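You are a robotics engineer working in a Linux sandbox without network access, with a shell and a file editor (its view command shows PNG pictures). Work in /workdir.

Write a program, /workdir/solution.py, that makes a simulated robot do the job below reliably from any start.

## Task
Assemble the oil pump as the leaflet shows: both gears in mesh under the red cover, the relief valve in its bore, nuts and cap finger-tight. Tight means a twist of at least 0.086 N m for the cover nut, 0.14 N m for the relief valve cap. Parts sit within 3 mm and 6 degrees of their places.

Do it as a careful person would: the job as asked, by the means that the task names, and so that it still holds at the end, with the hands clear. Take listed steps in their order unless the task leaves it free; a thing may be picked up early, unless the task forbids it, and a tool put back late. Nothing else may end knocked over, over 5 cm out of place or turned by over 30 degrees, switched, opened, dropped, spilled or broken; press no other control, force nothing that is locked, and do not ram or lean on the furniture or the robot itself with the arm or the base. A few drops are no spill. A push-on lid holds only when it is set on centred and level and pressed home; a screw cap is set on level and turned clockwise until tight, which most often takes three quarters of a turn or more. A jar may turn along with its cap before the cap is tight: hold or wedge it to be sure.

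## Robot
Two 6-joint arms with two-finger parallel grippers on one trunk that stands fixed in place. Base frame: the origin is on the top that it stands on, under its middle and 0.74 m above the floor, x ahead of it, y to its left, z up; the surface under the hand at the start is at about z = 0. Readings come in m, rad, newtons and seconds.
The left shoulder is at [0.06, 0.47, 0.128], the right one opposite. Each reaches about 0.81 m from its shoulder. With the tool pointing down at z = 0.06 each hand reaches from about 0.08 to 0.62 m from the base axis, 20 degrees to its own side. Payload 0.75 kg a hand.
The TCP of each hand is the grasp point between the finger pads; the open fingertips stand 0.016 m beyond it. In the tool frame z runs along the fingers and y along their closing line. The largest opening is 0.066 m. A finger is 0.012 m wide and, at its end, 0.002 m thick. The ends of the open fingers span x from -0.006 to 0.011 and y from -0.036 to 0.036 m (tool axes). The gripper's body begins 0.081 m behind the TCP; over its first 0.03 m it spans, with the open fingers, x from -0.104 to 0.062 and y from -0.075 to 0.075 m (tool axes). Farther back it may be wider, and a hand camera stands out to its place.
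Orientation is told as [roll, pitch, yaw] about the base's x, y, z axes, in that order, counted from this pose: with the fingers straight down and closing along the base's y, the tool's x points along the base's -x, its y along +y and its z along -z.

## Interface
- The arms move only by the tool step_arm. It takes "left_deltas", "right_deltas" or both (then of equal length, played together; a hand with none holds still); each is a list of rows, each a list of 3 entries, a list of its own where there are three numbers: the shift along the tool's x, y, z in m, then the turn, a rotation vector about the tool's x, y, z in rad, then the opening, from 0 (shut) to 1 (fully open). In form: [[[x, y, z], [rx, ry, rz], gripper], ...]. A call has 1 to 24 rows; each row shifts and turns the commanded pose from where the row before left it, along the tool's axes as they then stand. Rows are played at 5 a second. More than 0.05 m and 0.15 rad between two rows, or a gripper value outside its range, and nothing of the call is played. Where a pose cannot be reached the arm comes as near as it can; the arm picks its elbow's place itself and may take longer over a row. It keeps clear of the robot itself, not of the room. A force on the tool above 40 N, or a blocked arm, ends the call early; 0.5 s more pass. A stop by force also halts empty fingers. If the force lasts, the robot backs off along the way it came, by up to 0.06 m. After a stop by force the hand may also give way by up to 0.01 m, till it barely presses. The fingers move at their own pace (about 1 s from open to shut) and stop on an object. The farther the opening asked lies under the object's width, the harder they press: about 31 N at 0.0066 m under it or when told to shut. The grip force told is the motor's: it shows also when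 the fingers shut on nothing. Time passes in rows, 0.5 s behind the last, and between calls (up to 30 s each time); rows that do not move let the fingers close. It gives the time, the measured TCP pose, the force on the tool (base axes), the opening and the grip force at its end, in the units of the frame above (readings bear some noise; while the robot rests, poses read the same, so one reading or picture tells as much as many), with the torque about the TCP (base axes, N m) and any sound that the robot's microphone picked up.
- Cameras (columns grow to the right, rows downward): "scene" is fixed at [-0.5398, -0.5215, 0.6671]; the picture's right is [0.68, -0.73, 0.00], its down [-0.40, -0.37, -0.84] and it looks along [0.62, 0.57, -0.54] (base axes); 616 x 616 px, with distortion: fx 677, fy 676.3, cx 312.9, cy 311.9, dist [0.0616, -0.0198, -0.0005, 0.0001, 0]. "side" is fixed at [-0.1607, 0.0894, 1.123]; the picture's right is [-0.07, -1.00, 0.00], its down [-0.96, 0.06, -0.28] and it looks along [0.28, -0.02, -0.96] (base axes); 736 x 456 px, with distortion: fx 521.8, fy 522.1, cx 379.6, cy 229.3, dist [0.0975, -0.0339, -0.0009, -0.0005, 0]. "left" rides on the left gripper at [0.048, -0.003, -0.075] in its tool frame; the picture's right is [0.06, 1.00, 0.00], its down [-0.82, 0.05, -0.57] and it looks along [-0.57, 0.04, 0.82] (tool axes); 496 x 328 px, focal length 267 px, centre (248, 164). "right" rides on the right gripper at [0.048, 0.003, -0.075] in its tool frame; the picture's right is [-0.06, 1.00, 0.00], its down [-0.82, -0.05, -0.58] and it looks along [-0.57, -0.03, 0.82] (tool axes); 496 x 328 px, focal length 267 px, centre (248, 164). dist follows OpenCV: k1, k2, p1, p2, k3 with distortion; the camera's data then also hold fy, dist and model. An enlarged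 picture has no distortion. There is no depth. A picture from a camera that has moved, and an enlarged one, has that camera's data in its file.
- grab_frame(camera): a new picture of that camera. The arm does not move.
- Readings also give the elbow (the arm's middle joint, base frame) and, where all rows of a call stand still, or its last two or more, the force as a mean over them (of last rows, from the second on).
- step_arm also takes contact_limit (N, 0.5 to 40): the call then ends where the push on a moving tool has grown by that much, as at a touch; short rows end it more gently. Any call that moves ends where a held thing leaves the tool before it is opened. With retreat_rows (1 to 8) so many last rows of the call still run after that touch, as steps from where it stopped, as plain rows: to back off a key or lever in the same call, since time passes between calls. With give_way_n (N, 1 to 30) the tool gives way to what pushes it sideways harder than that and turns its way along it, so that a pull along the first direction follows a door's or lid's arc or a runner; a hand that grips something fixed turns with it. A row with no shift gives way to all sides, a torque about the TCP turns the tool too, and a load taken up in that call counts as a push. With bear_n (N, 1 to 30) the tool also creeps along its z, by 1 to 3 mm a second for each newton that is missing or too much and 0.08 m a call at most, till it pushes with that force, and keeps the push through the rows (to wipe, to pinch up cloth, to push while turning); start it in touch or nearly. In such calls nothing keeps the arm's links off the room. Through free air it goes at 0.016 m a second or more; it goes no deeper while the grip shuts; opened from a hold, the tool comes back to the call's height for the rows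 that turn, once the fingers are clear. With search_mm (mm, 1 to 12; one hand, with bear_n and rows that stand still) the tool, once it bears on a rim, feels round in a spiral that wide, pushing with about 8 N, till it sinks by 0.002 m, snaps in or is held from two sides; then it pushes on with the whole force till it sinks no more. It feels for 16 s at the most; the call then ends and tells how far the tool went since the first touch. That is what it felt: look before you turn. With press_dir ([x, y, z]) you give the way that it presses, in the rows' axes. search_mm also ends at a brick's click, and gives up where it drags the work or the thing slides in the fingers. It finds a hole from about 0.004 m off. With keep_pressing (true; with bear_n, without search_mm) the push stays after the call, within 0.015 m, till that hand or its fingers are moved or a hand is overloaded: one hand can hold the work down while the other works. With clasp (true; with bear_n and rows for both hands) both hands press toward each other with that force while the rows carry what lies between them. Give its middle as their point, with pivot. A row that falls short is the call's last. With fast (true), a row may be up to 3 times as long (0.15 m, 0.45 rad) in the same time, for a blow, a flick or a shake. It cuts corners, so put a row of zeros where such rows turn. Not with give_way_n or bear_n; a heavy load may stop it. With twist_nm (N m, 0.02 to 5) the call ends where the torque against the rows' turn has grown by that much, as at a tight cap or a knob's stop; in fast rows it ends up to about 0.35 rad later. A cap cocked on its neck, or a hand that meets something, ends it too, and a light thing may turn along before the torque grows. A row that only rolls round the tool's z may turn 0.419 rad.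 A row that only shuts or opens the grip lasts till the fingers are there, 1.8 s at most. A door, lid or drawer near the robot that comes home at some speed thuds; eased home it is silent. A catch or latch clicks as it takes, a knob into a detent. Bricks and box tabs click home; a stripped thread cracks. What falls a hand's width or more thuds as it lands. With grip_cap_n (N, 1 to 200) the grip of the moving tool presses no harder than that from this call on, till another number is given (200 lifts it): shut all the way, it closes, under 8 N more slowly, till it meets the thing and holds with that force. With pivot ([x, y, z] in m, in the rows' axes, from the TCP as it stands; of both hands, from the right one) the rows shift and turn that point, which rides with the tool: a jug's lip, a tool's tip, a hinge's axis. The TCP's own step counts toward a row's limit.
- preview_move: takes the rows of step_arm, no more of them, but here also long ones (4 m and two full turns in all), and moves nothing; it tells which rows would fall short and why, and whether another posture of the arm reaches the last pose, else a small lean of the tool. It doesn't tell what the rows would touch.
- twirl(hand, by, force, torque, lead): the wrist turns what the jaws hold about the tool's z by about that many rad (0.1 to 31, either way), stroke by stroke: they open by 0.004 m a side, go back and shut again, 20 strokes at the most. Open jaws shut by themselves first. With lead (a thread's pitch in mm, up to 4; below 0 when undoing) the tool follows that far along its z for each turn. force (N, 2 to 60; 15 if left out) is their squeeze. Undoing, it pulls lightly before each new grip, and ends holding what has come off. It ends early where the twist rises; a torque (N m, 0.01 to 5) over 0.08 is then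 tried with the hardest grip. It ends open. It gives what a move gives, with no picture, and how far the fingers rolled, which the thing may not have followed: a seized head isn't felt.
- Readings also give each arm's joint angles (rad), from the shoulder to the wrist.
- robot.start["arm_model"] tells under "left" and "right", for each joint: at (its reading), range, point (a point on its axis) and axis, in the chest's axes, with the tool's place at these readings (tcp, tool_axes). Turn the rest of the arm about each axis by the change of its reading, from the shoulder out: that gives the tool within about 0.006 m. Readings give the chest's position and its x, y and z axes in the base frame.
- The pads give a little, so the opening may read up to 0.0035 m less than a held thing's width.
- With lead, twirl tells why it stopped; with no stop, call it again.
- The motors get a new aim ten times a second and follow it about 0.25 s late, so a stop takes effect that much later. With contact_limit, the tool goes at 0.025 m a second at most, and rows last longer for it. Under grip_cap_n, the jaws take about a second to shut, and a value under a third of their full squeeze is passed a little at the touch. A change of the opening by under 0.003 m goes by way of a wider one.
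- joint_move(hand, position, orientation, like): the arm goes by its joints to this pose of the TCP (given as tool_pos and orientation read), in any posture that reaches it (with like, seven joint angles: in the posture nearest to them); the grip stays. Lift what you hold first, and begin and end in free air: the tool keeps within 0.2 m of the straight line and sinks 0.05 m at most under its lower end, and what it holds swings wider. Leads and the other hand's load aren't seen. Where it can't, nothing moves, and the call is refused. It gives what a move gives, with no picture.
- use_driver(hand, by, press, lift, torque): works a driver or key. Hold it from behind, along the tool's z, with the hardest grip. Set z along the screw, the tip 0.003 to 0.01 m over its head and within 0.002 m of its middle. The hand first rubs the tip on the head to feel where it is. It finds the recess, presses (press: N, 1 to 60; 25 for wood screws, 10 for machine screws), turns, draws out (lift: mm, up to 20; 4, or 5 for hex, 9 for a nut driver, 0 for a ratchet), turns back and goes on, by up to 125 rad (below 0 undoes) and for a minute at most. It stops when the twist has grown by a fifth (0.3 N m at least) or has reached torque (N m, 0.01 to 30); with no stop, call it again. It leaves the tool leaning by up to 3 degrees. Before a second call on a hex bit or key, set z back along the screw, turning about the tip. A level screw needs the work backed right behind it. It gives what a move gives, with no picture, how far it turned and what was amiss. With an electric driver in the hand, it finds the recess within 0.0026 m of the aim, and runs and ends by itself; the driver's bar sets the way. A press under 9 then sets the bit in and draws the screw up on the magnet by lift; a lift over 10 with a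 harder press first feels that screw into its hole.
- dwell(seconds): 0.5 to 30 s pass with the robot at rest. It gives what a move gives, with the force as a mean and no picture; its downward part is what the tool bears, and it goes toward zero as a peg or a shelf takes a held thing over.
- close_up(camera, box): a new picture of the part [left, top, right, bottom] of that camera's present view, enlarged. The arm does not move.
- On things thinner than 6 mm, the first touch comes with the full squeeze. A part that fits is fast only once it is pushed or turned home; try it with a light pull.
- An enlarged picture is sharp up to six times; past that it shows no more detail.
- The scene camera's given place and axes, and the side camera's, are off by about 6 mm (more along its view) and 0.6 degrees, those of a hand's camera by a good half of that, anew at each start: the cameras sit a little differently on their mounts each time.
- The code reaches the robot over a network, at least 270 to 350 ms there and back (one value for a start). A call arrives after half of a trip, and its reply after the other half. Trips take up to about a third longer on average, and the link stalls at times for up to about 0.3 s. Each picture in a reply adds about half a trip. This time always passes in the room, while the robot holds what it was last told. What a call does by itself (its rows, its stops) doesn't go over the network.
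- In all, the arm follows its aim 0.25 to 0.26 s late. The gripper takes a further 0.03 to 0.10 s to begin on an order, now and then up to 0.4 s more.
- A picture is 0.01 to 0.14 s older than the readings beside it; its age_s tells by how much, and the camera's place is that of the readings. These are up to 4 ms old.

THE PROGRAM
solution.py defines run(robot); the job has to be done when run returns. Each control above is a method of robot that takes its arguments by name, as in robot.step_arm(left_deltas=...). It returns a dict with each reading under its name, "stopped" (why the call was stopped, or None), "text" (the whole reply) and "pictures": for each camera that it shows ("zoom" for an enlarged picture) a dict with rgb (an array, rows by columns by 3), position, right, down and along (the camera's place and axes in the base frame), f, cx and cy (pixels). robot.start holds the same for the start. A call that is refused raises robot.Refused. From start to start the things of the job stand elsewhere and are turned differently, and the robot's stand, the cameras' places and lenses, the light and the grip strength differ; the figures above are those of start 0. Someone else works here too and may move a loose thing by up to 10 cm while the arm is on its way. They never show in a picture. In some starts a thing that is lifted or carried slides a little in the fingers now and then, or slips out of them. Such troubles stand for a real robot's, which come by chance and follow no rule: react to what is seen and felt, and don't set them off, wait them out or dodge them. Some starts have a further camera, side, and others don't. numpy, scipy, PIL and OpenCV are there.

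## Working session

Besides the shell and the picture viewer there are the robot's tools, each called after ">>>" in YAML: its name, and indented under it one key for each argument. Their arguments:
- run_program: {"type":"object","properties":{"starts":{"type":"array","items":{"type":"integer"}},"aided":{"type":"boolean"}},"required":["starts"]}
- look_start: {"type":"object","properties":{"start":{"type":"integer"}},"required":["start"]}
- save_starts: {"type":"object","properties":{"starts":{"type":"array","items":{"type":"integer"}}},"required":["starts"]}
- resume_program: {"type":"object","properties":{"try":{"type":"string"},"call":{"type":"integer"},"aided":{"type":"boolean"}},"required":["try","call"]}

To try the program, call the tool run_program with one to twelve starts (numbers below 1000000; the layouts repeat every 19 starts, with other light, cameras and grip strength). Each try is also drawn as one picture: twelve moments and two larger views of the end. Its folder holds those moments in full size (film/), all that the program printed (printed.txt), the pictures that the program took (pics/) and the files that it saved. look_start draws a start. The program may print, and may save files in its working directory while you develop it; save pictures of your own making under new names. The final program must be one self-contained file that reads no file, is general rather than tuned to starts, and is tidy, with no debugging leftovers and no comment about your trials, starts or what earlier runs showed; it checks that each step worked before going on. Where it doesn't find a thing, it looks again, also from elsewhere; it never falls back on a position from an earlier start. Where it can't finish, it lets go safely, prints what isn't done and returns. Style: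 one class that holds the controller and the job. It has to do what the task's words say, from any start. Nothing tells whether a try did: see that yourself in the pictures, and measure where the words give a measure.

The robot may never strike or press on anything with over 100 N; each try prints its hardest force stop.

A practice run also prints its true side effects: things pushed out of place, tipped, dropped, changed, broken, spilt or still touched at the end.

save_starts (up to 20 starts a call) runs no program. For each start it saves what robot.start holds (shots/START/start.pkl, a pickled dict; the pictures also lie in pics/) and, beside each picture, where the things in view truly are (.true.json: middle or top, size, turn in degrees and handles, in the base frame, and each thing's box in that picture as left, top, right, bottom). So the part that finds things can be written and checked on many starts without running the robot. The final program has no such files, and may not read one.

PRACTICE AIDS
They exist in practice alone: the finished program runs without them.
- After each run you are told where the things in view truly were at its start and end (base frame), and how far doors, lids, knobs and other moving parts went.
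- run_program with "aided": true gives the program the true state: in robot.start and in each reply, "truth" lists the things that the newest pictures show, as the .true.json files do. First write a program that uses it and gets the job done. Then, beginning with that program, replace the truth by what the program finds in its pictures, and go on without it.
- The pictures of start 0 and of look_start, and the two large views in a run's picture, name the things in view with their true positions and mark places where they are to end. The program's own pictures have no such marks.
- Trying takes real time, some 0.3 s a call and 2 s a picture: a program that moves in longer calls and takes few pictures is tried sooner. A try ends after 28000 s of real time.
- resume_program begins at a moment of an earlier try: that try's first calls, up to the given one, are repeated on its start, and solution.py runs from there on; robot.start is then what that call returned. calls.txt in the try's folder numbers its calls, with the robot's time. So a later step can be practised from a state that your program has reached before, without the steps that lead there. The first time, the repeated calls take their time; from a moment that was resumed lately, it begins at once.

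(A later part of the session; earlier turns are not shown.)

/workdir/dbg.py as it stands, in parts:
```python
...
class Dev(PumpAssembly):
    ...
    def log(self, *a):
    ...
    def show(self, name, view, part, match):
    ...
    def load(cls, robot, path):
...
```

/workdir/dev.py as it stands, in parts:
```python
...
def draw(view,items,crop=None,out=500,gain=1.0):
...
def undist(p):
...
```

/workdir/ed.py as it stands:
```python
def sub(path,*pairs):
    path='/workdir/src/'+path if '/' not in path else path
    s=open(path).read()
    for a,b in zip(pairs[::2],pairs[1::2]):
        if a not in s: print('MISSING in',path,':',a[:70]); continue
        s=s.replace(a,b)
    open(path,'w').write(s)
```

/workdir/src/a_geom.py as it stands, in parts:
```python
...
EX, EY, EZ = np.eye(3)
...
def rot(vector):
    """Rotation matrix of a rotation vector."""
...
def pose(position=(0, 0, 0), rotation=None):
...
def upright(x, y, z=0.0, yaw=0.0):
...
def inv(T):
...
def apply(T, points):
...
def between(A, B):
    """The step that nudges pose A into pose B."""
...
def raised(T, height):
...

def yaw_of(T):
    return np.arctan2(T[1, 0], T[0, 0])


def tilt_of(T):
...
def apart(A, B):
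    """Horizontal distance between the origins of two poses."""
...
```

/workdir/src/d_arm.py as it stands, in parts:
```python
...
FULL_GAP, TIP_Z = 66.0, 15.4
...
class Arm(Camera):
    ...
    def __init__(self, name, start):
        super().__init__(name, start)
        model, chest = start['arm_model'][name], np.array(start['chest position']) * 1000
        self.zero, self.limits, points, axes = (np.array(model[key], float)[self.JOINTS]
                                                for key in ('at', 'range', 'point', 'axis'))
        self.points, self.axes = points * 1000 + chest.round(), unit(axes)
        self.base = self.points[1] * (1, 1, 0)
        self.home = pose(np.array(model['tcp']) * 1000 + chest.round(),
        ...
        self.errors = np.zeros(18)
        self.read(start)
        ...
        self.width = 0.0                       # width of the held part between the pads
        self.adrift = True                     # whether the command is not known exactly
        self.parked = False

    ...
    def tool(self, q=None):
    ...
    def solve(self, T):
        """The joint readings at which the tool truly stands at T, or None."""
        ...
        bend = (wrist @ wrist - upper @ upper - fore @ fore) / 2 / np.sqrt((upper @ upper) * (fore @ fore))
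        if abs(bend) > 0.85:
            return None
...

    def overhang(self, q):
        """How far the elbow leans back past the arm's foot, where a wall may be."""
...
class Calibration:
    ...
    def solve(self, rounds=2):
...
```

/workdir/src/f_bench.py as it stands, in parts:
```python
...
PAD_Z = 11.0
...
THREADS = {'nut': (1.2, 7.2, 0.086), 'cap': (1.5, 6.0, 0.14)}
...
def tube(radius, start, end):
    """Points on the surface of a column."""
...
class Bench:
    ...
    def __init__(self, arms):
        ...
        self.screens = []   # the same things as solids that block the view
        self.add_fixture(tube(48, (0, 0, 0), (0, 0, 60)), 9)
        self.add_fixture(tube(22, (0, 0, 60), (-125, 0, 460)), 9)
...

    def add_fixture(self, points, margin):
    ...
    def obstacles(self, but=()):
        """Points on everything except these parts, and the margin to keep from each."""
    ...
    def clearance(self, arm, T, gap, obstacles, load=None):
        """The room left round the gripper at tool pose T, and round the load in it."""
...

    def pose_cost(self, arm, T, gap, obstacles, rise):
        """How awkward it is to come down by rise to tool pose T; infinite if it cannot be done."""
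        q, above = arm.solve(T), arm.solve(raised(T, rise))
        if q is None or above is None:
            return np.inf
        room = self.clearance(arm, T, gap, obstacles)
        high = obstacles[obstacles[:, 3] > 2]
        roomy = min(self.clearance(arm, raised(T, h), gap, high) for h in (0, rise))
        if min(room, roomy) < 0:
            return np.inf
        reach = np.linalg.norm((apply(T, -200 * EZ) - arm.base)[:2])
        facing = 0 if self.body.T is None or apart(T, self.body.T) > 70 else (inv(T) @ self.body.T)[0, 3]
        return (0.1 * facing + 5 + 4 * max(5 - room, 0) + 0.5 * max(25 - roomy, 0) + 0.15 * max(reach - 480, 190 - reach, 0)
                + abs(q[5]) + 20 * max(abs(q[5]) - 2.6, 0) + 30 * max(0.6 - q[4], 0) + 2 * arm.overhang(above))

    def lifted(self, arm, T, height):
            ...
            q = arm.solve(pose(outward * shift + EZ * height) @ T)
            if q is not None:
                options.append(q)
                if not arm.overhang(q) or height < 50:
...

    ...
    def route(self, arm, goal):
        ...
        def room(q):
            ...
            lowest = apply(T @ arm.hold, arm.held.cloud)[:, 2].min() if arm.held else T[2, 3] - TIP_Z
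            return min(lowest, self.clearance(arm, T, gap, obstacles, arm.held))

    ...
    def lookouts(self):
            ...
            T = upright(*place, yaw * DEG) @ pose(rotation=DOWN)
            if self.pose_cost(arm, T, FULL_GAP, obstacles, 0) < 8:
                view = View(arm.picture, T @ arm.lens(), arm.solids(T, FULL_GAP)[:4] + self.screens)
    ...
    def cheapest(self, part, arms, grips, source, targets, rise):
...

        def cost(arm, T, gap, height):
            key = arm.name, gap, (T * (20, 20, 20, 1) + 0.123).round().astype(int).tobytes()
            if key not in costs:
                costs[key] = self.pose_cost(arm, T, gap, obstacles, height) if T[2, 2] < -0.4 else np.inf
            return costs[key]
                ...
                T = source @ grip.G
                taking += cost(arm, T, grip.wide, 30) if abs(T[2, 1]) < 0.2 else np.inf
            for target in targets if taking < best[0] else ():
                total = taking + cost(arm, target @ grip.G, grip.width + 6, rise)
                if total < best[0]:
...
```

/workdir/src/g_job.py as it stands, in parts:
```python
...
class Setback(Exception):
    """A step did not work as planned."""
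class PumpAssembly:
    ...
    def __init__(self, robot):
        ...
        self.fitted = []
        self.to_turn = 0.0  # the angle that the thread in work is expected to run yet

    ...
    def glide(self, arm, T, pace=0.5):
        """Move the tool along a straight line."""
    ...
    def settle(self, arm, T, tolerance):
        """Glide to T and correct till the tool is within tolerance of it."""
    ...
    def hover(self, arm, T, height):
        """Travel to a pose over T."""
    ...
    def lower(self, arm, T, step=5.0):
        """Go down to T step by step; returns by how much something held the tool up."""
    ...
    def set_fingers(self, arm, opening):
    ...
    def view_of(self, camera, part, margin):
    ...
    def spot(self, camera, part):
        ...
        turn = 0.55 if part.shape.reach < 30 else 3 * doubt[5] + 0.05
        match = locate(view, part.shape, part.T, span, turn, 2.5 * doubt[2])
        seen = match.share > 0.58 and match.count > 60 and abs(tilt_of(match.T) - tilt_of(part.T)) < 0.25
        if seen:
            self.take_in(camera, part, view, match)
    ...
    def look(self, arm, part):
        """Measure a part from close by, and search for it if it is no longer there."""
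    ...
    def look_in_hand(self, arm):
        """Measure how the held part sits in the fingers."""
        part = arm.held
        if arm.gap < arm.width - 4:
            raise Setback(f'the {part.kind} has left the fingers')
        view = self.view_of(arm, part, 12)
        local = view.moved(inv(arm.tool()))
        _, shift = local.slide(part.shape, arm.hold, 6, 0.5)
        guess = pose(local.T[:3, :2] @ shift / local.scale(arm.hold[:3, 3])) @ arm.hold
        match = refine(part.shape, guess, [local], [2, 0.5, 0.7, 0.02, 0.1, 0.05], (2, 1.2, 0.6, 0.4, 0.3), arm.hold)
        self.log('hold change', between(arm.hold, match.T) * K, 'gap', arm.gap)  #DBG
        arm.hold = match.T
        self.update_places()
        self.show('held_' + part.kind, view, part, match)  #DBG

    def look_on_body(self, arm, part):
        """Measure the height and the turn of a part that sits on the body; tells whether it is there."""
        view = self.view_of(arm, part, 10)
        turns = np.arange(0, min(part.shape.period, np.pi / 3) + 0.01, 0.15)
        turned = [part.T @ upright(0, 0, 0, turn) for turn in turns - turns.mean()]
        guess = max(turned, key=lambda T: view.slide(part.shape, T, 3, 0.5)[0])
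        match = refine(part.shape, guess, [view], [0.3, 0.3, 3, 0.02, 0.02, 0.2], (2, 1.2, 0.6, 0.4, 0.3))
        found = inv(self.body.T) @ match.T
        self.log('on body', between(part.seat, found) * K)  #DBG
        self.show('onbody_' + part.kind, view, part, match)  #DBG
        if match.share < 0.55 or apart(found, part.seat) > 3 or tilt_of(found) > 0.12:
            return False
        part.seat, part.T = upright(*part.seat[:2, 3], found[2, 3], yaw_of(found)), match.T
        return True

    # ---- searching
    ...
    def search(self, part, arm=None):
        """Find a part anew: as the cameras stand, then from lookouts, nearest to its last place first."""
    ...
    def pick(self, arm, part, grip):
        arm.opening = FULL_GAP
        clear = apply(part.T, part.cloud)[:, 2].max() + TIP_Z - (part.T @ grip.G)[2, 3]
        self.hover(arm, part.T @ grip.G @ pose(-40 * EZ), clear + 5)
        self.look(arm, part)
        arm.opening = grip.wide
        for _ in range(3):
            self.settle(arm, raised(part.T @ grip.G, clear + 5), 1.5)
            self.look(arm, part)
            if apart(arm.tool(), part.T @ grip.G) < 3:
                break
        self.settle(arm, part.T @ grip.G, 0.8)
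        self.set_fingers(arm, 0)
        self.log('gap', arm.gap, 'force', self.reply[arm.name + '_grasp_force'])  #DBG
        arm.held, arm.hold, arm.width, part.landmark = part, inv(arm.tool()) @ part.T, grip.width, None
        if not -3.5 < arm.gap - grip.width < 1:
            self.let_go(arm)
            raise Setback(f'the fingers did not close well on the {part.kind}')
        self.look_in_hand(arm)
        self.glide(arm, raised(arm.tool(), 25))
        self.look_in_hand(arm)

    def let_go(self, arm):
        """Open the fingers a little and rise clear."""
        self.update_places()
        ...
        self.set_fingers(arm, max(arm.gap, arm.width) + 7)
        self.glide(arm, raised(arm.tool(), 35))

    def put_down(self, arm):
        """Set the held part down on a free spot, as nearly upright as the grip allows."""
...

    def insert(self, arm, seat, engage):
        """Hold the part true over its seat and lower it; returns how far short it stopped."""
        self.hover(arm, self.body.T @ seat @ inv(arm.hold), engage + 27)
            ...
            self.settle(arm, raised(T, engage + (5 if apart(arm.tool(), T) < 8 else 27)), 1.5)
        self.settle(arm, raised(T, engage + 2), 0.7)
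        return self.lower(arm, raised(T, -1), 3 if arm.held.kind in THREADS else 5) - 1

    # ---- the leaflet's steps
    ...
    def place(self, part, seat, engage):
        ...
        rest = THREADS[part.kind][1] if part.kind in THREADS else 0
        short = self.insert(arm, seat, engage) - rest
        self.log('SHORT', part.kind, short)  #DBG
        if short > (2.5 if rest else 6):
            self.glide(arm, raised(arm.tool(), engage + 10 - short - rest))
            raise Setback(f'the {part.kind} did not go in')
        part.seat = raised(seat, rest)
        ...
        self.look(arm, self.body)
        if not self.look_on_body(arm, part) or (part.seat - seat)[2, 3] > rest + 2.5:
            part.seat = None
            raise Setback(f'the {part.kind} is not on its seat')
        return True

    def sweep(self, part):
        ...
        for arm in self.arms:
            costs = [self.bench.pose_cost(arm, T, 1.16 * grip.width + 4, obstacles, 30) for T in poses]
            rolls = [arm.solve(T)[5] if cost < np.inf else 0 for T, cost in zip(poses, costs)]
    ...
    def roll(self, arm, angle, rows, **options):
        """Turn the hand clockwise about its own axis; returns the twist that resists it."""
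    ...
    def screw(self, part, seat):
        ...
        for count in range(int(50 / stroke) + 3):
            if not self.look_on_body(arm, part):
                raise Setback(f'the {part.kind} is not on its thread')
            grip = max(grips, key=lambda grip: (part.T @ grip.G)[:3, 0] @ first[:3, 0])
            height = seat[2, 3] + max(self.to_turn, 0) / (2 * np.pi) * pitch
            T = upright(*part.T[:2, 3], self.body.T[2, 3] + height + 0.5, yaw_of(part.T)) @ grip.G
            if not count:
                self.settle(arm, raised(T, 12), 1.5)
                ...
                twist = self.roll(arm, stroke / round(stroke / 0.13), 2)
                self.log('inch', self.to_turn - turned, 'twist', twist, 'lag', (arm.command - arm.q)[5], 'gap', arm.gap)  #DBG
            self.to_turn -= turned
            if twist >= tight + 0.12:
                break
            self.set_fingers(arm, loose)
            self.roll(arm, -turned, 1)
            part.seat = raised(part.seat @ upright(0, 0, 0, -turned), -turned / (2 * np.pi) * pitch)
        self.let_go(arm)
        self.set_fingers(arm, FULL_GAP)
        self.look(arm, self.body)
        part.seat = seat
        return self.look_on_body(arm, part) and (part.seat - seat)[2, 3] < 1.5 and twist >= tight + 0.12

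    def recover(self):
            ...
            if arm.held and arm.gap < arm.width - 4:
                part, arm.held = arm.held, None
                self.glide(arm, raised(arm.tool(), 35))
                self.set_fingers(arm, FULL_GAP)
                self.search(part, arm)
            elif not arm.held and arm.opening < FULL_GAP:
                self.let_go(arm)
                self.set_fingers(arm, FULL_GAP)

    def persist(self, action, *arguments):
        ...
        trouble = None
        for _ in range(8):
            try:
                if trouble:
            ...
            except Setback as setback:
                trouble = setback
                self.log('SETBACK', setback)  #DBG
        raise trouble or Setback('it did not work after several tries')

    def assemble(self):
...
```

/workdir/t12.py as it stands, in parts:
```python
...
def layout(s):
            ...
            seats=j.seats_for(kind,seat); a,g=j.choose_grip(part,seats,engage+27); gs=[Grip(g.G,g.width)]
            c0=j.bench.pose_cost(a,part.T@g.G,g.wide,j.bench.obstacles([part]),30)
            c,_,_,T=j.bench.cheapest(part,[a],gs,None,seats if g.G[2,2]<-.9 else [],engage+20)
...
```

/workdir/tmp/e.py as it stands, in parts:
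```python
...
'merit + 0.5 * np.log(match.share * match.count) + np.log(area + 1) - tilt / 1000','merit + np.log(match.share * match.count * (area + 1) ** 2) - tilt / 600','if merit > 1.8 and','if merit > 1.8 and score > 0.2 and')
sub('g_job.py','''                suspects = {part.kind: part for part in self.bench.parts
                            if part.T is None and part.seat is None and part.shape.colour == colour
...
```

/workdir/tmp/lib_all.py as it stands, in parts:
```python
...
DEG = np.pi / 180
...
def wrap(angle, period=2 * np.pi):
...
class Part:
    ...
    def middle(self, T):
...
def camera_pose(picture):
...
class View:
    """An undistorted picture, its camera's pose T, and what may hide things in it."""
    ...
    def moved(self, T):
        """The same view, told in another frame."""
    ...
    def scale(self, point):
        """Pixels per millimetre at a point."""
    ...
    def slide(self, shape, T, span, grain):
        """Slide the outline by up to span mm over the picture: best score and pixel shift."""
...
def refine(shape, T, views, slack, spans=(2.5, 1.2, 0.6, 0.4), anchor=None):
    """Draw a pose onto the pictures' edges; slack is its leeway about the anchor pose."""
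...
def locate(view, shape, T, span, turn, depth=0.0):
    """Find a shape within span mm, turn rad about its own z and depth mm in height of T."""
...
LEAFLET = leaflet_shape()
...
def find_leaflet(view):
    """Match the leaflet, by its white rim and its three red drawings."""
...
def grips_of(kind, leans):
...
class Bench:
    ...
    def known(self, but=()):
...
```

```bash
cd /workdir && python3 - <<'E'
from ed import sub
sub('a_geom.py','''def yaw_of(T):''','''def backed(T, distance):
    """A tool pose drawn back along the fingers."""
    return T @ pose(-EZ * distance)


def yaw_of(T):''')
sub('d_arm.py',"if abs(bend) > 0.85:","if abs(bend) > 0.96:",
"""        self.adrift = True   ""","""        self.hold_share = 1.0                  # how well that pose matched the last picture
        self.adrift = True   """)
sub('f_bench.py',
'''    def pose_cost(self, arm, T, gap, obstacles, rise):
        """How awkward it is to come down by rise to tool pose T; infinite if it cannot be done."""
        q, above = arm.solve(T), arm.solve(raised(T, rise))
        if q is None or above is None:
            return np.inf
        room = self.clearance(arm, T, gap, obstacles)
        high = obstacles[obstacles[:, 3] > 2]
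        roomy = min(self.clearance(arm, raised(T, h), gap, high) for h in (0, rise))
        if min(room, roomy) < 0:
            return np.inf
        reach = np.linalg.norm((apply(T, -200 * EZ) - arm.base)[:2])
        facing = 0 if self.body.T is None or apart(T, self.body.T) > 70 else (inv(T) @ self.body.T)[0, 3]
        return (0.1 * facing + 5 + 4 * max(5 - room, 0) + 0.5 * max(25 - roomy, 0) + 0.15 * max(reach - 480, 190 - reach, 0)
                + abs(q[5]) + 20 * max(abs(q[5]) - 2.6, 0) + 30 * max(0.6 - q[4], 0) + 2 * arm.overhang(above))
''','''    def pose_cost(self, arm, T, gap, obstacles, approach):
        """How awkward it is to come to tool pose T from another; infinite if it cannot be done."""
        q, before = arm.solve(T), arm.solve(approach)
        if q is None or before is None or min(q[2], before[2]) < 0.75:
            return np.inf
        leeway = min(map(arm.leeway, (q, (q + before) / 2, before))) - 3
        room = self.clearance(arm, T, gap, obstacles)
        if min(room, leeway) < 0:
            return np.inf
        high = obstacles[obstacles[:, 3] > 2]
        roomy = min(self.clearance(arm, at, gap, high) for at in (T, approach))
        reach = np.linalg.norm((backed(T, 200)[:3, 3] - arm.base)[:2])
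        facing = 0 if self.body.T is None or apart(T, self.body.T) > 70 else (inv(T) @ self.body.T)[0, 3]
        letdowns = sum(other is arm and np.linalg.norm(between(T, at) * (1, 1, 1, 40, 40, 40)) < 20
                       for other, at in self.letdowns)
        faults = (4 * (5 - room), 0.5 * (25 - roomy), 2 * (12 - leeway), 0.15 * (reach - 480),
                  0.15 * (190 - reach), 20 * (abs(q[5]) - 2.6), 30 * (0.6 - q[4]), abs(q[5]),
                  2 * arm.overhang(before), 0.1 * facing + 7, 15 * letdowns)
        return np.maximum(faults, 0).sum() if roomy > 0 else np.inf
''',
"""        self.add_fixture(tube(48,""","""        self.letdowns = []  # the arms and tool poses with which a try has failed
        self.add_fixture(tube(48,""",
"""            if q is not None:
                options.append(q)""","""            if q is not None and q[2] > 0.6 and arm.leeway(q) > 2:
                options.append(q)""",
"""            return min(lowest, self.clearance(arm, T, gap, obstacles, arm.held))""",
"""            return min(lowest, arm.leeway(q), self.clearance(arm, T, gap, obstacles, arm.held))""",
"""        def cost(arm, T, gap, height):""","""        def cost(arm, T, gap, approach):""",
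"""self.pose_cost(arm, T, gap, obstacles, height) if""","""self.pose_cost(arm, T, gap, obstacles, approach) if""",
"""cost(arm, T, grip.wide, 30) if""","""cost(arm, T, grip.wide, backed(T, 35)) if""",
"""                total = taking + cost(arm, target @ grip.G, grip.width + 6, rise)""",
"""                T = target @ grip.G
                total = taking + cost(arm, T, grip.width + 6, raised(T, rise))""",
"self.pose_cost(arm, T, FULL_GAP, obstacles, 0) < 8","self.pose_cost(arm, T, FULL_GAP, obstacles, T) < 10")
sub('g_job.py',
"""        self.to_turn = 0.0  #""","""        self.attempt = None  # the arm and the tool pose of the try in hand
        self.to_turn = 0.0   #""",
# narrow search first
"""        match = locate(view, part.shape, part.T, span, turn, 2.5 * doubt[2])
        seen = match.share > 0.58 and match.count > 60 and abs(tilt_of(match.T) - tilt_of(part.T)) < 0.25
""","""        match = locate(view, part.shape, part.T, 8, turn / 2)
        if match.share < 0.72:
            wider = locate(view, part.shape, part.T, span, turn, 2.5 * doubt[2])
            match = max(match, wider, key=lambda match: match.share)
        seen = match.share > 0.58 and match.count > 60 and abs(tilt_of(match.T) - tilt_of(part.T)) < 0.25
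""",
"""        view = self.view_of(arm, part, 12)
        local = view.moved(inv(arm.tool()))
        _, shift = local.slide(part.shape, arm.hold, 6, 0.5)
        guess = pose(local.T[:3, :2] @ shift / local.scale(arm.hold[:3, 3])) @ arm.hold
        match = refine(part.shape, guess, [local], [2, 0.5, 0.7, 0.02, 0.1, 0.05], (2, 1.2, 0.6, 0.4, 0.3), arm.hold)
        self.log('hold change', between(arm.hold, match.T) * K, 'gap', arm.gap)  #DBG
        arm.hold = match.T
""","""        view = self.view_of(arm, part, 12)
        local, spans = view.moved(inv(arm.tool())), (2, 1.2, 0.6, 0.4, 0.3)
        match = refine(part.shape, arm.hold, [local], [2, 0.5, 0.7, 0.02, 0.1, 0.05], spans)
        if match.share < arm.hold_share - 0.07:
            slid = [pose((x, 0, PAD_Z + z), rot(EY * swing)) @ pose(-EZ * PAD_Z) @ arm.hold
                    for x in (-3, 0, 3) for z in range(-2, 13) for swing in np.arange(-4, 5) * 0.08]
            slid.sort(key=lambda T: -local.slide(part.shape, T, 0, 0.5)[0])
            for guess in slid[:5]:
                other = refine(part.shape, guess, [local], [1, 0.5, 4, 0.02, 0.2, 0.05], spans, arm.hold)
                match = other if other.share > match.share + 0.02 else match
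        self.log('hold change', between(arm.hold, match.T) * K, 'gap', arm.gap)  #DBG
        arm.hold, arm.hold_share = match.T, max(match.share, 0.75)
""",
"""        arm.opening = FULL_GAP
        clear = apply(part.T, part.cloud)[:, 2].max() + TIP_Z - (part.T @ grip.G)[2, 3]
        self.hover(arm, part.T @ grip.G @ pose(-40 * EZ), clear + 5)
        self.look(arm, part)
        arm.opening = grip.wide
        for _ in range(3):
            self.settle(arm, raised(part.T @ grip.G, clear + 5), 1.5)
            self.look(arm, part)
            if apart(arm.tool(), part.T @ grip.G) < 3:
                break
""","""        arm.opening, self.attempt = FULL_GAP, (arm, part.T @ grip.G)
        clear = TIP_Z - apply(inv(grip.G), part.cloud)[:, 2].min()
        self.hover(arm, backed(part.T @ grip.G, clear + 35), 10)
        self.look(arm, part)
        arm.opening = grip.wide
        for _ in range(3):
            self.settle(arm, backed(part.T @ grip.G, clear + 5), 1.5)
            self.look(arm, part)
            if apart(inv(arm.tool()) @ part.T @ grip.G, np.eye(4)) < 3:
                break
""",
"""        self.look_in_hand(arm)
        self.glide(arm, raised(arm.tool(), 25))
""","""        arm.hold_share = 0.75
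        self.look_in_hand(arm)
        self.glide(arm, raised(backed(arm.tool(), 15), 10))
""",
"""        self.glide(arm, raised(arm.tool(), 35))

    def put_down""","""        self.glide(arm, backed(arm.tool(), 35))
        self.set_fingers(arm, FULL_GAP)

    def put_down""",
"""        self.let_go(arm)
        self.set_fingers(arm, FULL_GAP)
""","""        self.let_go(arm)
""",
'''"""Open the fingers a little and rise clear."""''','''"""Open the fingers a little, draw back clear and open them fully."""''',
"""    def insert(self, arm, seat, engage):""","""    def insert(self, arm, seat, engage, enough):""",
'''lower it; returns how far short it stopped."""''','''lower it; tells whether it came near enough."""
        self.attempt = arm, self.body.T @ seat @ inv(arm.hold)''',
"""        self.settle(arm, raised(T, engage + 2), 0.7)
        return self.lower(arm, raised(T, -1), 3 if arm.held.kind in THREADS else 5) - 1
""","""        for _ in range(3):
            self.settle(arm, raised(T, engage + 2.5), 0.7)
            short = self.lower(arm, raised(T, -1), 3 if arm.held.kind in THREADS else 5) - 1
            self.log('SHORT', arm.held.kind, short)  #DBG
            if short < enough:
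                return True
            self.body.landmark = None
            self.glide(arm, raised(arm.tool(), engage + 7 - short))
            self.look_in_hand(arm)
            self.look(arm, self.body)
            T = self.body.T @ seat @ inv(arm.hold)
        return False
""",
"""        short = self.insert(arm, seat, engage) - rest
        self.log('SHORT', part.kind, short)  #DBG
        if short > (2.5 if rest else 6):
            self.glide(arm, raised(arm.tool(), engage + 10 - short - rest))
""","""        if not self.insert(arm, seat, engage, rest + 2.5 if rest else 6):
""",
"obstacles, 30) for T in poses]","obstacles, raised(T, 35)) for T in poses]",
"""        view = self.view_of(arm, part, 10)
        turns = np.arange(0, min(part.shape.period, np.pi / 3) + 0.01, 0.15)
        turned = [part.T @ upright(0, 0, 0, turn) for turn in turns - turns.mean()]
        guess = max(turned, key=lambda T: view.slide(part.shape, T, 3, 0.5)[0])
        match = refine(part.shape, guess, [view], [0.3, 0.3, 3, 0.02, 0.02, 0.2], (2, 1.2, 0.6, 0.4, 0.3))
        found = inv(self.body.T) @ match.T
        self.log('on body', between(part.seat, found) * K)  #DBG
        self.show('onbody_' + part.kind, view, part, match)  #DBG
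        if match.share < 0.55 or apart(found, part.seat) > 3 or tilt_of(found) > 0.12:
            return False
        part.seat, part.T = upright(*part.seat[:2, 3], found[2, 3], yaw_of(found)), match.T
        return True
""","""        view = self.view_of(arm, part, 10)
        guess = locate(view, part.shape, part.T, 7, 12 / part.shape.reach).T
        eye, leeway = view.T[:3, 3], np.array([aside, aside, upward])
        ray = (part.middle(guess) - eye) / leeway
        depth = ray @ ((part.middle(part.T) - part.middle(guess)) / leeway) / (ray @ ray)
        match = refine(part.shape, pose(ray * leeway * depth) @ guess, [view], [*leeway, 0.02, 0.02, 1],
                       (1.2, 0.6, 0.4, 0.3), upright(*part.T[:3, 3], yaw_of(guess)))
        found = inv(self.body.T) @ match.T
        self.log('on body', between(part.seat, found) * K, match.share)  #DBG
        self.show('onbody_' + part.kind, view, part, match)  #DBG
        there = match.share > 0.55 and apart(found, part.seat) < 2.5 + aside and tilt_of(found) < 0.12
        return found if there else None
""",
'''    def look_on_body(self, arm, part):
        """Measure the height and the turn of a part that sits on the body; tells whether it is there."""''',
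'''    def look_on_body(self, arm, part, aside=0.3, upward=3.0):
        """A part's pose in the body's frame, within this leeway of its seat; None if it is not there."""''',
"""        if not self.look_on_body(arm, part) or (part.seat - seat)[2, 3] > rest + 2.5:
            part.seat = None
            raise Setback(f'the {part.kind} is not on its seat')
""","""        found = self.look_on_body(arm, part)
        if found is None or (found - part.seat)[2, 3] > 3.5:
            part.seat = None
            raise Setback(f'the {part.kind} is not on its seat')
        part.seat = upright(*part.seat[:3, 3], yaw_of(found))
""",
"""            if not self.look_on_body(arm, part):
                raise Setback(f'the {part.kind} is not on its thread')
            grip = max(grips, key=lambda grip: (part.T @ grip.G)[:3, 0] @ first[:3, 0])
            height = seat[2, 3] + max(self.to_turn, 0) / (2 * np.pi) * pitch
            T = upright(*part.T[:2, 3], self.body.T[2, 3] + height + 0.5, yaw_of(part.T)) @ grip.G
""","""            found = self.look_on_body(arm, part, 3.0, 0.3)
            if found is None:
                raise Setback(f'the {part.kind} is not on its thread')
            self.body.T, self.body.landmark = self.body.T @ upright(*(found - seat)[:2, 3]), None
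            part.seat = upright(*part.seat[:3, 3], yaw_of(found))
            T = max((raised(self.body.T, 0.5) @ part.seat @ grip.G for grip in grips),
                    key=lambda T: T[:3, 0] @ first[:3, 0])
""",
"""            self.to_turn -= turned
            if twist""","""            self.to_turn -= turned
            height = seat[2, 3] + max(self.to_turn, 0) / (2 * np.pi) * pitch
            part.seat = upright(*seat[:2, 3], height, yaw_of(part.seat) - turned)
            if twist""",
"""            part.seat = raised(part.seat @ upright(0, 0, 0, -turned), -turned / (2 * np.pi) * pitch)
""","",
"""        part.seat = seat
        return self.look_on_body(arm, part) and (part.seat - seat)[2, 3] < 1.5 and twist >= tight + 0.12
""","""        found = self.look_on_body(arm, part)
        return found is not None and (found - seat)[2, 3] < 2 and twist >= tight + 0.12
""",
"""                self.log('inch',""","""                if twist >= tight + 0.12:
                    twist = np.mean([self.roll(arm, 0, 1) for _ in range(3)])
                self.log('inch',""",
"""                part, arm.held = arm.held, None
                self.glide(arm, raised(arm.tool(), 35))
                self.set_fingers(arm, FULL_GAP)
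                self.search(part, arm)
            elif not arm.held and arm.opening < FULL_GAP:
                self.let_go(arm)
                self.set_fingers(arm, FULL_GAP)
""","""                part = arm.held
                self.let_go(arm)
                self.search(part, arm)
            elif not arm.held and arm.opening < FULL_GAP:
                self.let_go(arm)
""",
"""                trouble = setback
""","""                trouble = setback
                self.bench.letdowns += [self.attempt] if self.attempt else []
                self.attempt = None
""",
"for _ in range(8):\n            try:","for _ in range(14):\n            try:")
sub('/workdir/t12.py',"j.bench.obstacles([part]),30)","j.bench.obstacles([part]),backed(part.T@g.G,35))")
E
(python3 t12.py 0 > tmp/p0.txt 2>&1 & python3 t12.py 1 > tmp/p1.txt 2>&1; wait); sort -n tmp/p0.txt tmp/p1.txt | cut -c1-230
```

```text
0 2 dri:L(7,16) idl:L(7,9) cov:L(9,21) nut:R(7,13)l240 nut:R(12,10)r240 plu:R/15(18,13) spr:R(7,3) cap:R(7,3)r240
1 4 dri:L>80,100,0>R/15(15,5) idl:L>79,100,0>R/15(16,12) cov:R/15(16,39) nut:R/15(12,15)r240 nut:R/15(37,13)r240 plu:R/15(8,129) spr:R/15(7,119) cap:R/15(7,135) FAIL no hand can turn the cap
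2 2 dri:R(7,6) idl:L(7,6) cov:L(9,18) nut:R(13,19)l240 nut:R(7,10)r240 plu:R(8,9) spr:R(7,3) cap:R(14,2)r240
3 4 dri:R(15,6) idl:L/15>100,59,0>R(15,7) cov:L>160,100,0>R/15(17,16) nut: FAIL no hand can take the nut nut:R/15(41,10)r240 plu:R(8,8) spr:R(7,2) cap:R(13,9)r240
4 5 dri:R/15(18,5) idl:L>180,40,0>R/15(9,5) cov:L>80,140,0>R/15(20,20) nut:R/15(8,11)r240 nut:R(11,12)r240 plu:R/15(10,28) spr:R/15(7,21) cap:R/15(7,30)r240
5 2 dri:L(7,6) idl:L(7,7) cov:L(7,17) nut:R(7,12)l240 nut:R/15(26,20)l240 plu:R(7,13) spr:R(11,7) cap:R(7,7)l240
6 2 dri:R(15,5) idl:R(19,8) cov:L/15(12,26) nut:R/15(7,13)r240 nut:R(7,10)r240 plu:R/15(7,13) spr:R(7,3) cap:R(7,3)r240
7 2 dri:L(11,5) idl:L(7,8) cov:L/15(7,9) nut:R(7,17)l240 nut:L(10,10)l240 plu:R/15(9,25) spr:L(30,3) cap:L/15(14,5)l240
8 2 dri:R(12,7) idl:R(7,6) cov:R(7,22) nut:L(7,18) FAIL no hand can turn the nut nut:L/15(7,11)l240 plu:R(14,8) spr:L(7,12) cap:L(7,12)r240
9 3 dri:L>119,20,0>R(9,6) idl:R/15(17,5) cov:L/15>160,120,0>R/15(20,16) nut:R(7,11)r240 nut:R(7,11)r240 plu:R(7,11) spr:R/15(7,3) cap:R(7,5)r240
10 2 dri: FAIL no hand can take the drive idl:L(7,8) cov:L(8,15) nut:R(18,10)r240 nut:R/15(7,21)l240 plu:R/15(7,19) spr:R(7,14) cap:R/15(54,7)l240
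11 2 dri:L/15(7,14) idl:R(12,6) cov:L/15(7,15) nut:R(7,10)r240 nut:R(7,12)r240 plu:R(18,8) spr:R/15(7,1) cap:R(7,2)r240
12 2 dri:L(7,9) idl:L(7,9) cov:L/15(7,11) nut:R(7,16)l240 nut:R(7,11)r240 plu:L(7,8) spr:R(15,11) cap:R(8,11)l240
13 2 dri:R(12,5) idl:L/15(7,15) cov:L/15(7,28) nut:R(18,13)r240 nut:R(30,10)r240 plu:R/15(7,13) spr:R(27,3) cap:R(7,3)r240
14 2 dri:R(9,7) idl:R(22,5) cov:L/15(47,27) nut:R/15(7,9)r240 nut:R(10,12)r240 plu:R(10,10) spr:R/15(7,2) cap:R(7,4)r240
15 1 dri: FAIL no hand can take the drive idl:L(7,7) cov:L/15(7,17) nut:L(12,12)l240 nut:L(27,10)l240 plu:L(15,10) spr:R/15(7,15) cap:R/15(9,15)l240
16 2 dri:R(8,6) idl:R/15(7,5) cov:R(7,17) nut:L(7,17)r240 nut:L(7,21)r240 plu:R/15(15,12) spr:L/15(22,10) cap:L/15(7,10)r240
17 4 dri: FAIL no hand can take the drive idl:L>160,39,0>R(13,7) cov:L>180,120,0>R/15(21,16) nut: FAIL no hand can take the nut nut:R/15(16,10)r240 plu:R(7,8) spr:R(20,2) cap:R(16,2)r240
18 2 dri:L(9,8) idl:L/15(8,5) cov:L/15(46,26) nut:R>180,0,0>L(8,10)l240 nut:R/15(8,20)l240 plu:L/15(16,13) spr:R/15(7,18) cap:R/15(33,26)l240
```

```bash
cd /workdir && cat > t14.py <<'E'
from t12 import *
import collections
def why(j,a,T,gap,obs,ap):
    if T[2,2]>-0.4 or abs(T[2,1])>0.2: return 'steep'
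    q,b=a.solve(T),a.solve(ap)
    if q is None or b is None or min(q[2],b[2])<.75: return 'reach'
    lw=min(map(a.leeway,(q,(q+b)/2,b)))-3; room=j.bench.clearance(a,T,gap,obs); roomy=min(j.bench.clearance(a,x,gap,obs[obs[:,3]>2]) for x in (T,ap))
    return 'lw%d room%d roomy%d'%(lw,room,roomy)
for s,kind in ((3,'nut'),(17,'nut'),(10,'drive'),(15,'drive'),(17,'drive')):
    j=layout(s); part=next(p for p in j.bench.parts if p.kind==kind); obs=j.bench.obstacles([part])
    print(s,kind,part.middle(part.T),tilt_of(part.T)/DEG,part.T[:3,2],[(p.kind,p.T[:2,3].round()) for p in j.bench.known([part]) if apart(p.T,part.T)<130])
    for a in j.arms:
        for lean in (0,25,-25,37,-37,48,-48):
            w=[why(j,a,part.T@g.G,g.wide,obs,backed(part.T@g.G,35)) for g in grips_of(kind,[lean])]
            w=[x for x in w if x not in('steep',)]
            if set(w)-{'reach'}: print('  ',a.name,lean,[x for x in w if x!='reach'][:4])
E
python3 t14.py
```

```text
3 nut [ 118.99 -362.01    5.7 ] 8.537736462515939e-07 [0. 0. 1.] []
   right 0 ['lw-20 room-4 roomy-4', 'lw-48 room-2 roomy-2', 'lw-48 room-1 roomy-1', 'lw-18 room-23 roomy-23']
   right 25 ['lw-5 room5 roomy5', 'lw-29 room-7 roomy0', 'lw-48 room-11 roomy-11', 'lw-48 room-22 roomy-23']
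   right -25 ['lw-48 room-22 roomy-23', 'lw-42 room0 roomy0', 'lw-27 room0 roomy0', 'lw-48 room-11 roomy-11']
   right 37 ['lw-2 room5 roomy5', 'lw-26 room-25 roomy0', 'lw-48 room-17 roomy-17', 'lw-48 room-23 roomy-23']
   right -37 ['lw-48 room-23 roomy-23', 'lw-36 room0 roomy0', 'lw-23 room0 roomy0', 'lw-48 room-17 roomy-17']
   right 48 ['lw-1 room-17 roomy-17', 'lw-25 room-24 roomy-17', 'lw-53 room-17 roomy-17', 'lw-53 room-30 roomy-30']
   right -48 ['lw-53 room-30 roomy-30', 'lw-32 room0 roomy0', 'lw-22 room-6 roomy0', 'lw-53 room-17 roomy-17']
17 nut [ 233.99 -239.      5.7 ] 0.0 [0. 0. 1.] [('cap', array([ 213., -305.]))]
   left 48 ['lw79 room-23 roomy-17']
   left -48 ['lw131 room-24 roomy-6']
   right 0 ['lw106 room-29 roomy-29', 'lw112 room-15 roomy-15', 'lw101 room-15 roomy-15', 'lw106 room-8 roomy-8']
   right 25 ['lw129 room-29 roomy-32', 'lw160 room-26 roomy-26', 'lw120 room-8 roomy-8', 'lw79 room-1 roomy-1']
   right -25 ['lw79 room0 roomy2', 'lw82 room-34 roomy-34', 'lw130 room-25 roomy-25', 'lw121 room-4 roomy-4']
   right 37 ['lw136 room-53 roomy-53', 'lw162 room-37 roomy-37', 'lw96 room-12 roomy-7', 'lw65 room-3 roomy-3']
   right -37 ['lw65 room-3 roomy2', 'lw76 room-42 roomy-42', 'lw137 room-53 roomy-53', 'lw126 room-9 roomy-4']
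   right 48 ['lw137 room-42 roomy-42', 'lw164 room-43 roomy-43', 'lw79 room-23 roomy-17', 'lw53 room-17 roomy-17']
   right -48 ['lw53 room-4 roomy1', 'lw70 room-36 roomy-36', 'lw139 room-41 roomy-41', 'lw131 room-24 roomy-6']
10 drive [111.   313.    19.77] 90.0 [-1.    0.03  0.  ] [('cover', array([ 79., 215.]))]
   left 25 ['lw-33 room-3 roomy-3']
   left -25 ['lw-32 room-46 roomy-46']
   left 37 ['lw-36 room12 roomy12']
   left -37 ['lw-36 room-19 roomy-19']
   left 48 ['lw-29 room12 roomy12']
   left -48 ['lw-32 room6 roomy6']
15 drive [102.   312.    19.77] 90.0 [-1.   -0.07  0.  ] [('cover', array([ 14., 300.]))]
   left 25 ['lw-20 room-9 roomy-3']
   left -25 ['lw-19 room-46 roomy-46']
   left 37 ['lw-23 room0 roomy14']
   left -37 ['lw-22 room-19 roomy-19']
   left 48 ['lw-22 room11 roomy19']
   left -48 ['lw-23 room6 roomy6']
17 drive [ 98.   160.    18.46] 112.0 [ 0.92 -0.07 -0.37] [('cover', array([ 48., 210.])), ('spring', array([81., 51.]))]
   left 48 ['lw99 room-5 roomy-7']
   left -48 ['lw99 room-48 roomy-48']
```

```bash
cd /workdir && cat > t15.py <<'E'
from dev import *
for d in sorted(glob.glob('shots/*'),key=lambda d:int(d[6:]))[int(sys.argv[1])::2]:
    st=pickle.load(open(d+'/start.pkl','rb')); t=None; out=[]
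    for c in('side','scene'):
        for x in json.load(open(f'{d}/pics/000_{c}.true.json'))['things']:
            if x['name']=='leaflet': t=x
    for c in('side','scene'):
        p=undist(st['pictures'][c]); m=find_leaflet(View(p,camera_pose(p)))
        out.append('%s sc%.0f sh%.2f '%(c[:2],getattr(m,'score',0),m.share)+('e%d/%d'%(np.linalg.norm(m.T[:2,3]-np.array(t['centre'][:2])*1000),wrap(yaw_of(m.T)-t['yaw']*DEG)/DEG) if t else str(m.T[:2,3].round())))
    print(d[6:],*out)
E
(python3 t15.py 0 > tmp/p0.txt 2>&1 & python3 t15.py 1 > tmp/p1.txt 2>&1; wait); sort -n tmp/p0.txt tmp/p1.txt | paste - - | column -t -s$'\t'
```

```text
bash: column: command not found
```

```bash
cd /workdir && sort -n tmp/p0.txt tmp/p1.txt | paste - - 
```

```text
0 si sc27 sh0.83 e6/0 sc sc21 sh0.86 e7/0	1 si sc27 sh0.84 e12/0 sc sc20 sh0.80 e12/0
2 si sc16 sh0.72 e11/0 sc sc14 sh0.55 e12/0	3 si sc25 sh0.71 e1/0 sc sc13 sh0.59 e8/0
4 si sc24 sh0.65 e9/0 sc sc23 sh0.76 e26/0	5 si sc24 sh0.68 e4/0 sc sc19 sh0.74 e10/0
6 si sc27 sh0.81 [444.   2.] sc sc22 sh0.67 [441.   4.]	7 si sc19 sh0.66 e7/0 sc sc19 sh0.72 e10/0
8 si sc25 sh0.76 [-172.  -50.] sc sc16 sh0.91 [-179.  -56.]	9 si sc27 sh0.81 [438. -19.] sc sc21 sh0.88 [433. -25.]
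10 si sc16 sh0.74 e8/0 sc sc18 sh0.63 e8/0	11 si sc23 sh0.75 e3/0 sc sc25 sh0.86 e23/0
12 si sc22 sh0.63 e6/0 sc sc17 sh0.76 e12/0	13 si sc26 sh0.86 e3/0 sc sc26 sh0.85 e5/0
14 si sc26 sh0.85 [395.   5.] sc sc25 sh0.85 [381. -11.]	15 si sc21 sh0.64 e12/0 sc sc20 sh0.68 e3/0
16 si sc20 sh0.77 [-160.  -89.] sc sc13 sh0.77 [-172.  -69.]	17 si sc20 sh0.78 [390. -83.] sc sc26 sh0.87 [382. -79.]
18 si sc23 sh0.68 e11/-1 sc sc21 sh0.79 e8/0	19 si sc19 sh0.79 e4/0 sc sc18 sh0.86 e11/0
40 si sc19 sh0.65 e9/0 sc sc22 sh0.73 e7/0	65 si sc25 sh0.73 [-181.  -46.] sc sc0 sh0.00 [232. -84.]
818 si sc24 sh0.78 [416.  -6.] sc sc25 sh0.82 [407.  -1.]	1001 si sc26 sh0.85 e7/0 sc sc26 sh0.89 e11/0
1502 si sc23 sh0.65 e7/0 sc sc23 sh0.74 e5/0	2003 si sc24 sh0.82 [-182.  -55.] sc sc15 sh0.51 [-183.  -30.]
4242 si sc17 sh0.64 e4/1 sc sc22 sh0.75 e5/0	7777 si sc26 sh0.81 [441.  11.] sc sc24 sh0.83 [420.   5.]
12345 si sc27 sh0.84 e2/0 sc sc26 sh0.89 e14/0	31337 si sc26 sh0.84 e3/0 sc sc14 sh0.69 e20/-1
54321 si sc17 sh0.64 e4/0 sc sc23 sh0.67 e7/0	99999 si sc17 sh0.68 e3/0 sc sc21 sh0.78 e13/0
100000 si sc19 sh0.66 e7/0 sc sc17 sh0.58 e5/0	250001 si sc11 sh0.65 e0/0 sc sc24 sh0.70 e8/0
333333 si sc20 sh0.77 [-162.  -81.] sc sc13 sh0.57 [-158.  -70.]	500000 si sc15 sh0.67 e7/0 sc sc20 sh0.64 e13/-1
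654321 si sc24 sh0.69 e15/0 sc sc22 sh0.78 e26/0	777777 si sc21 sh0.61 e4/0 sc sc16 sh0.59 e12/0
900001 si sc20 sh0.71 e8/0 sc sc16 sh0.73 e8/0	999999 si sc16 sh0.66 e10/0 sc sc22 sh0.76 e11/0
```

```bash
cd /workdir && python3 - <<'E'
from dev import *
st=pickle.load(open('shots/17/start.pkl','rb')); p=undist(st['pictures']['side']); v=View(p,camera_pose(p)); m=find_leaflet(v)
print(m.T[:3,3],yaw_of(m.T)/DEG,apply(inv(m.T),(234,-239,0)))
cv2.imwrite('tmp/m.png',draw(v,[(LEAFLET,m.T)],crop=70,out=800))
E
```

```text
[389.61 -82.64   5.11] -100.17254019981321 [ 181.43 -125.26   -9.19]
```

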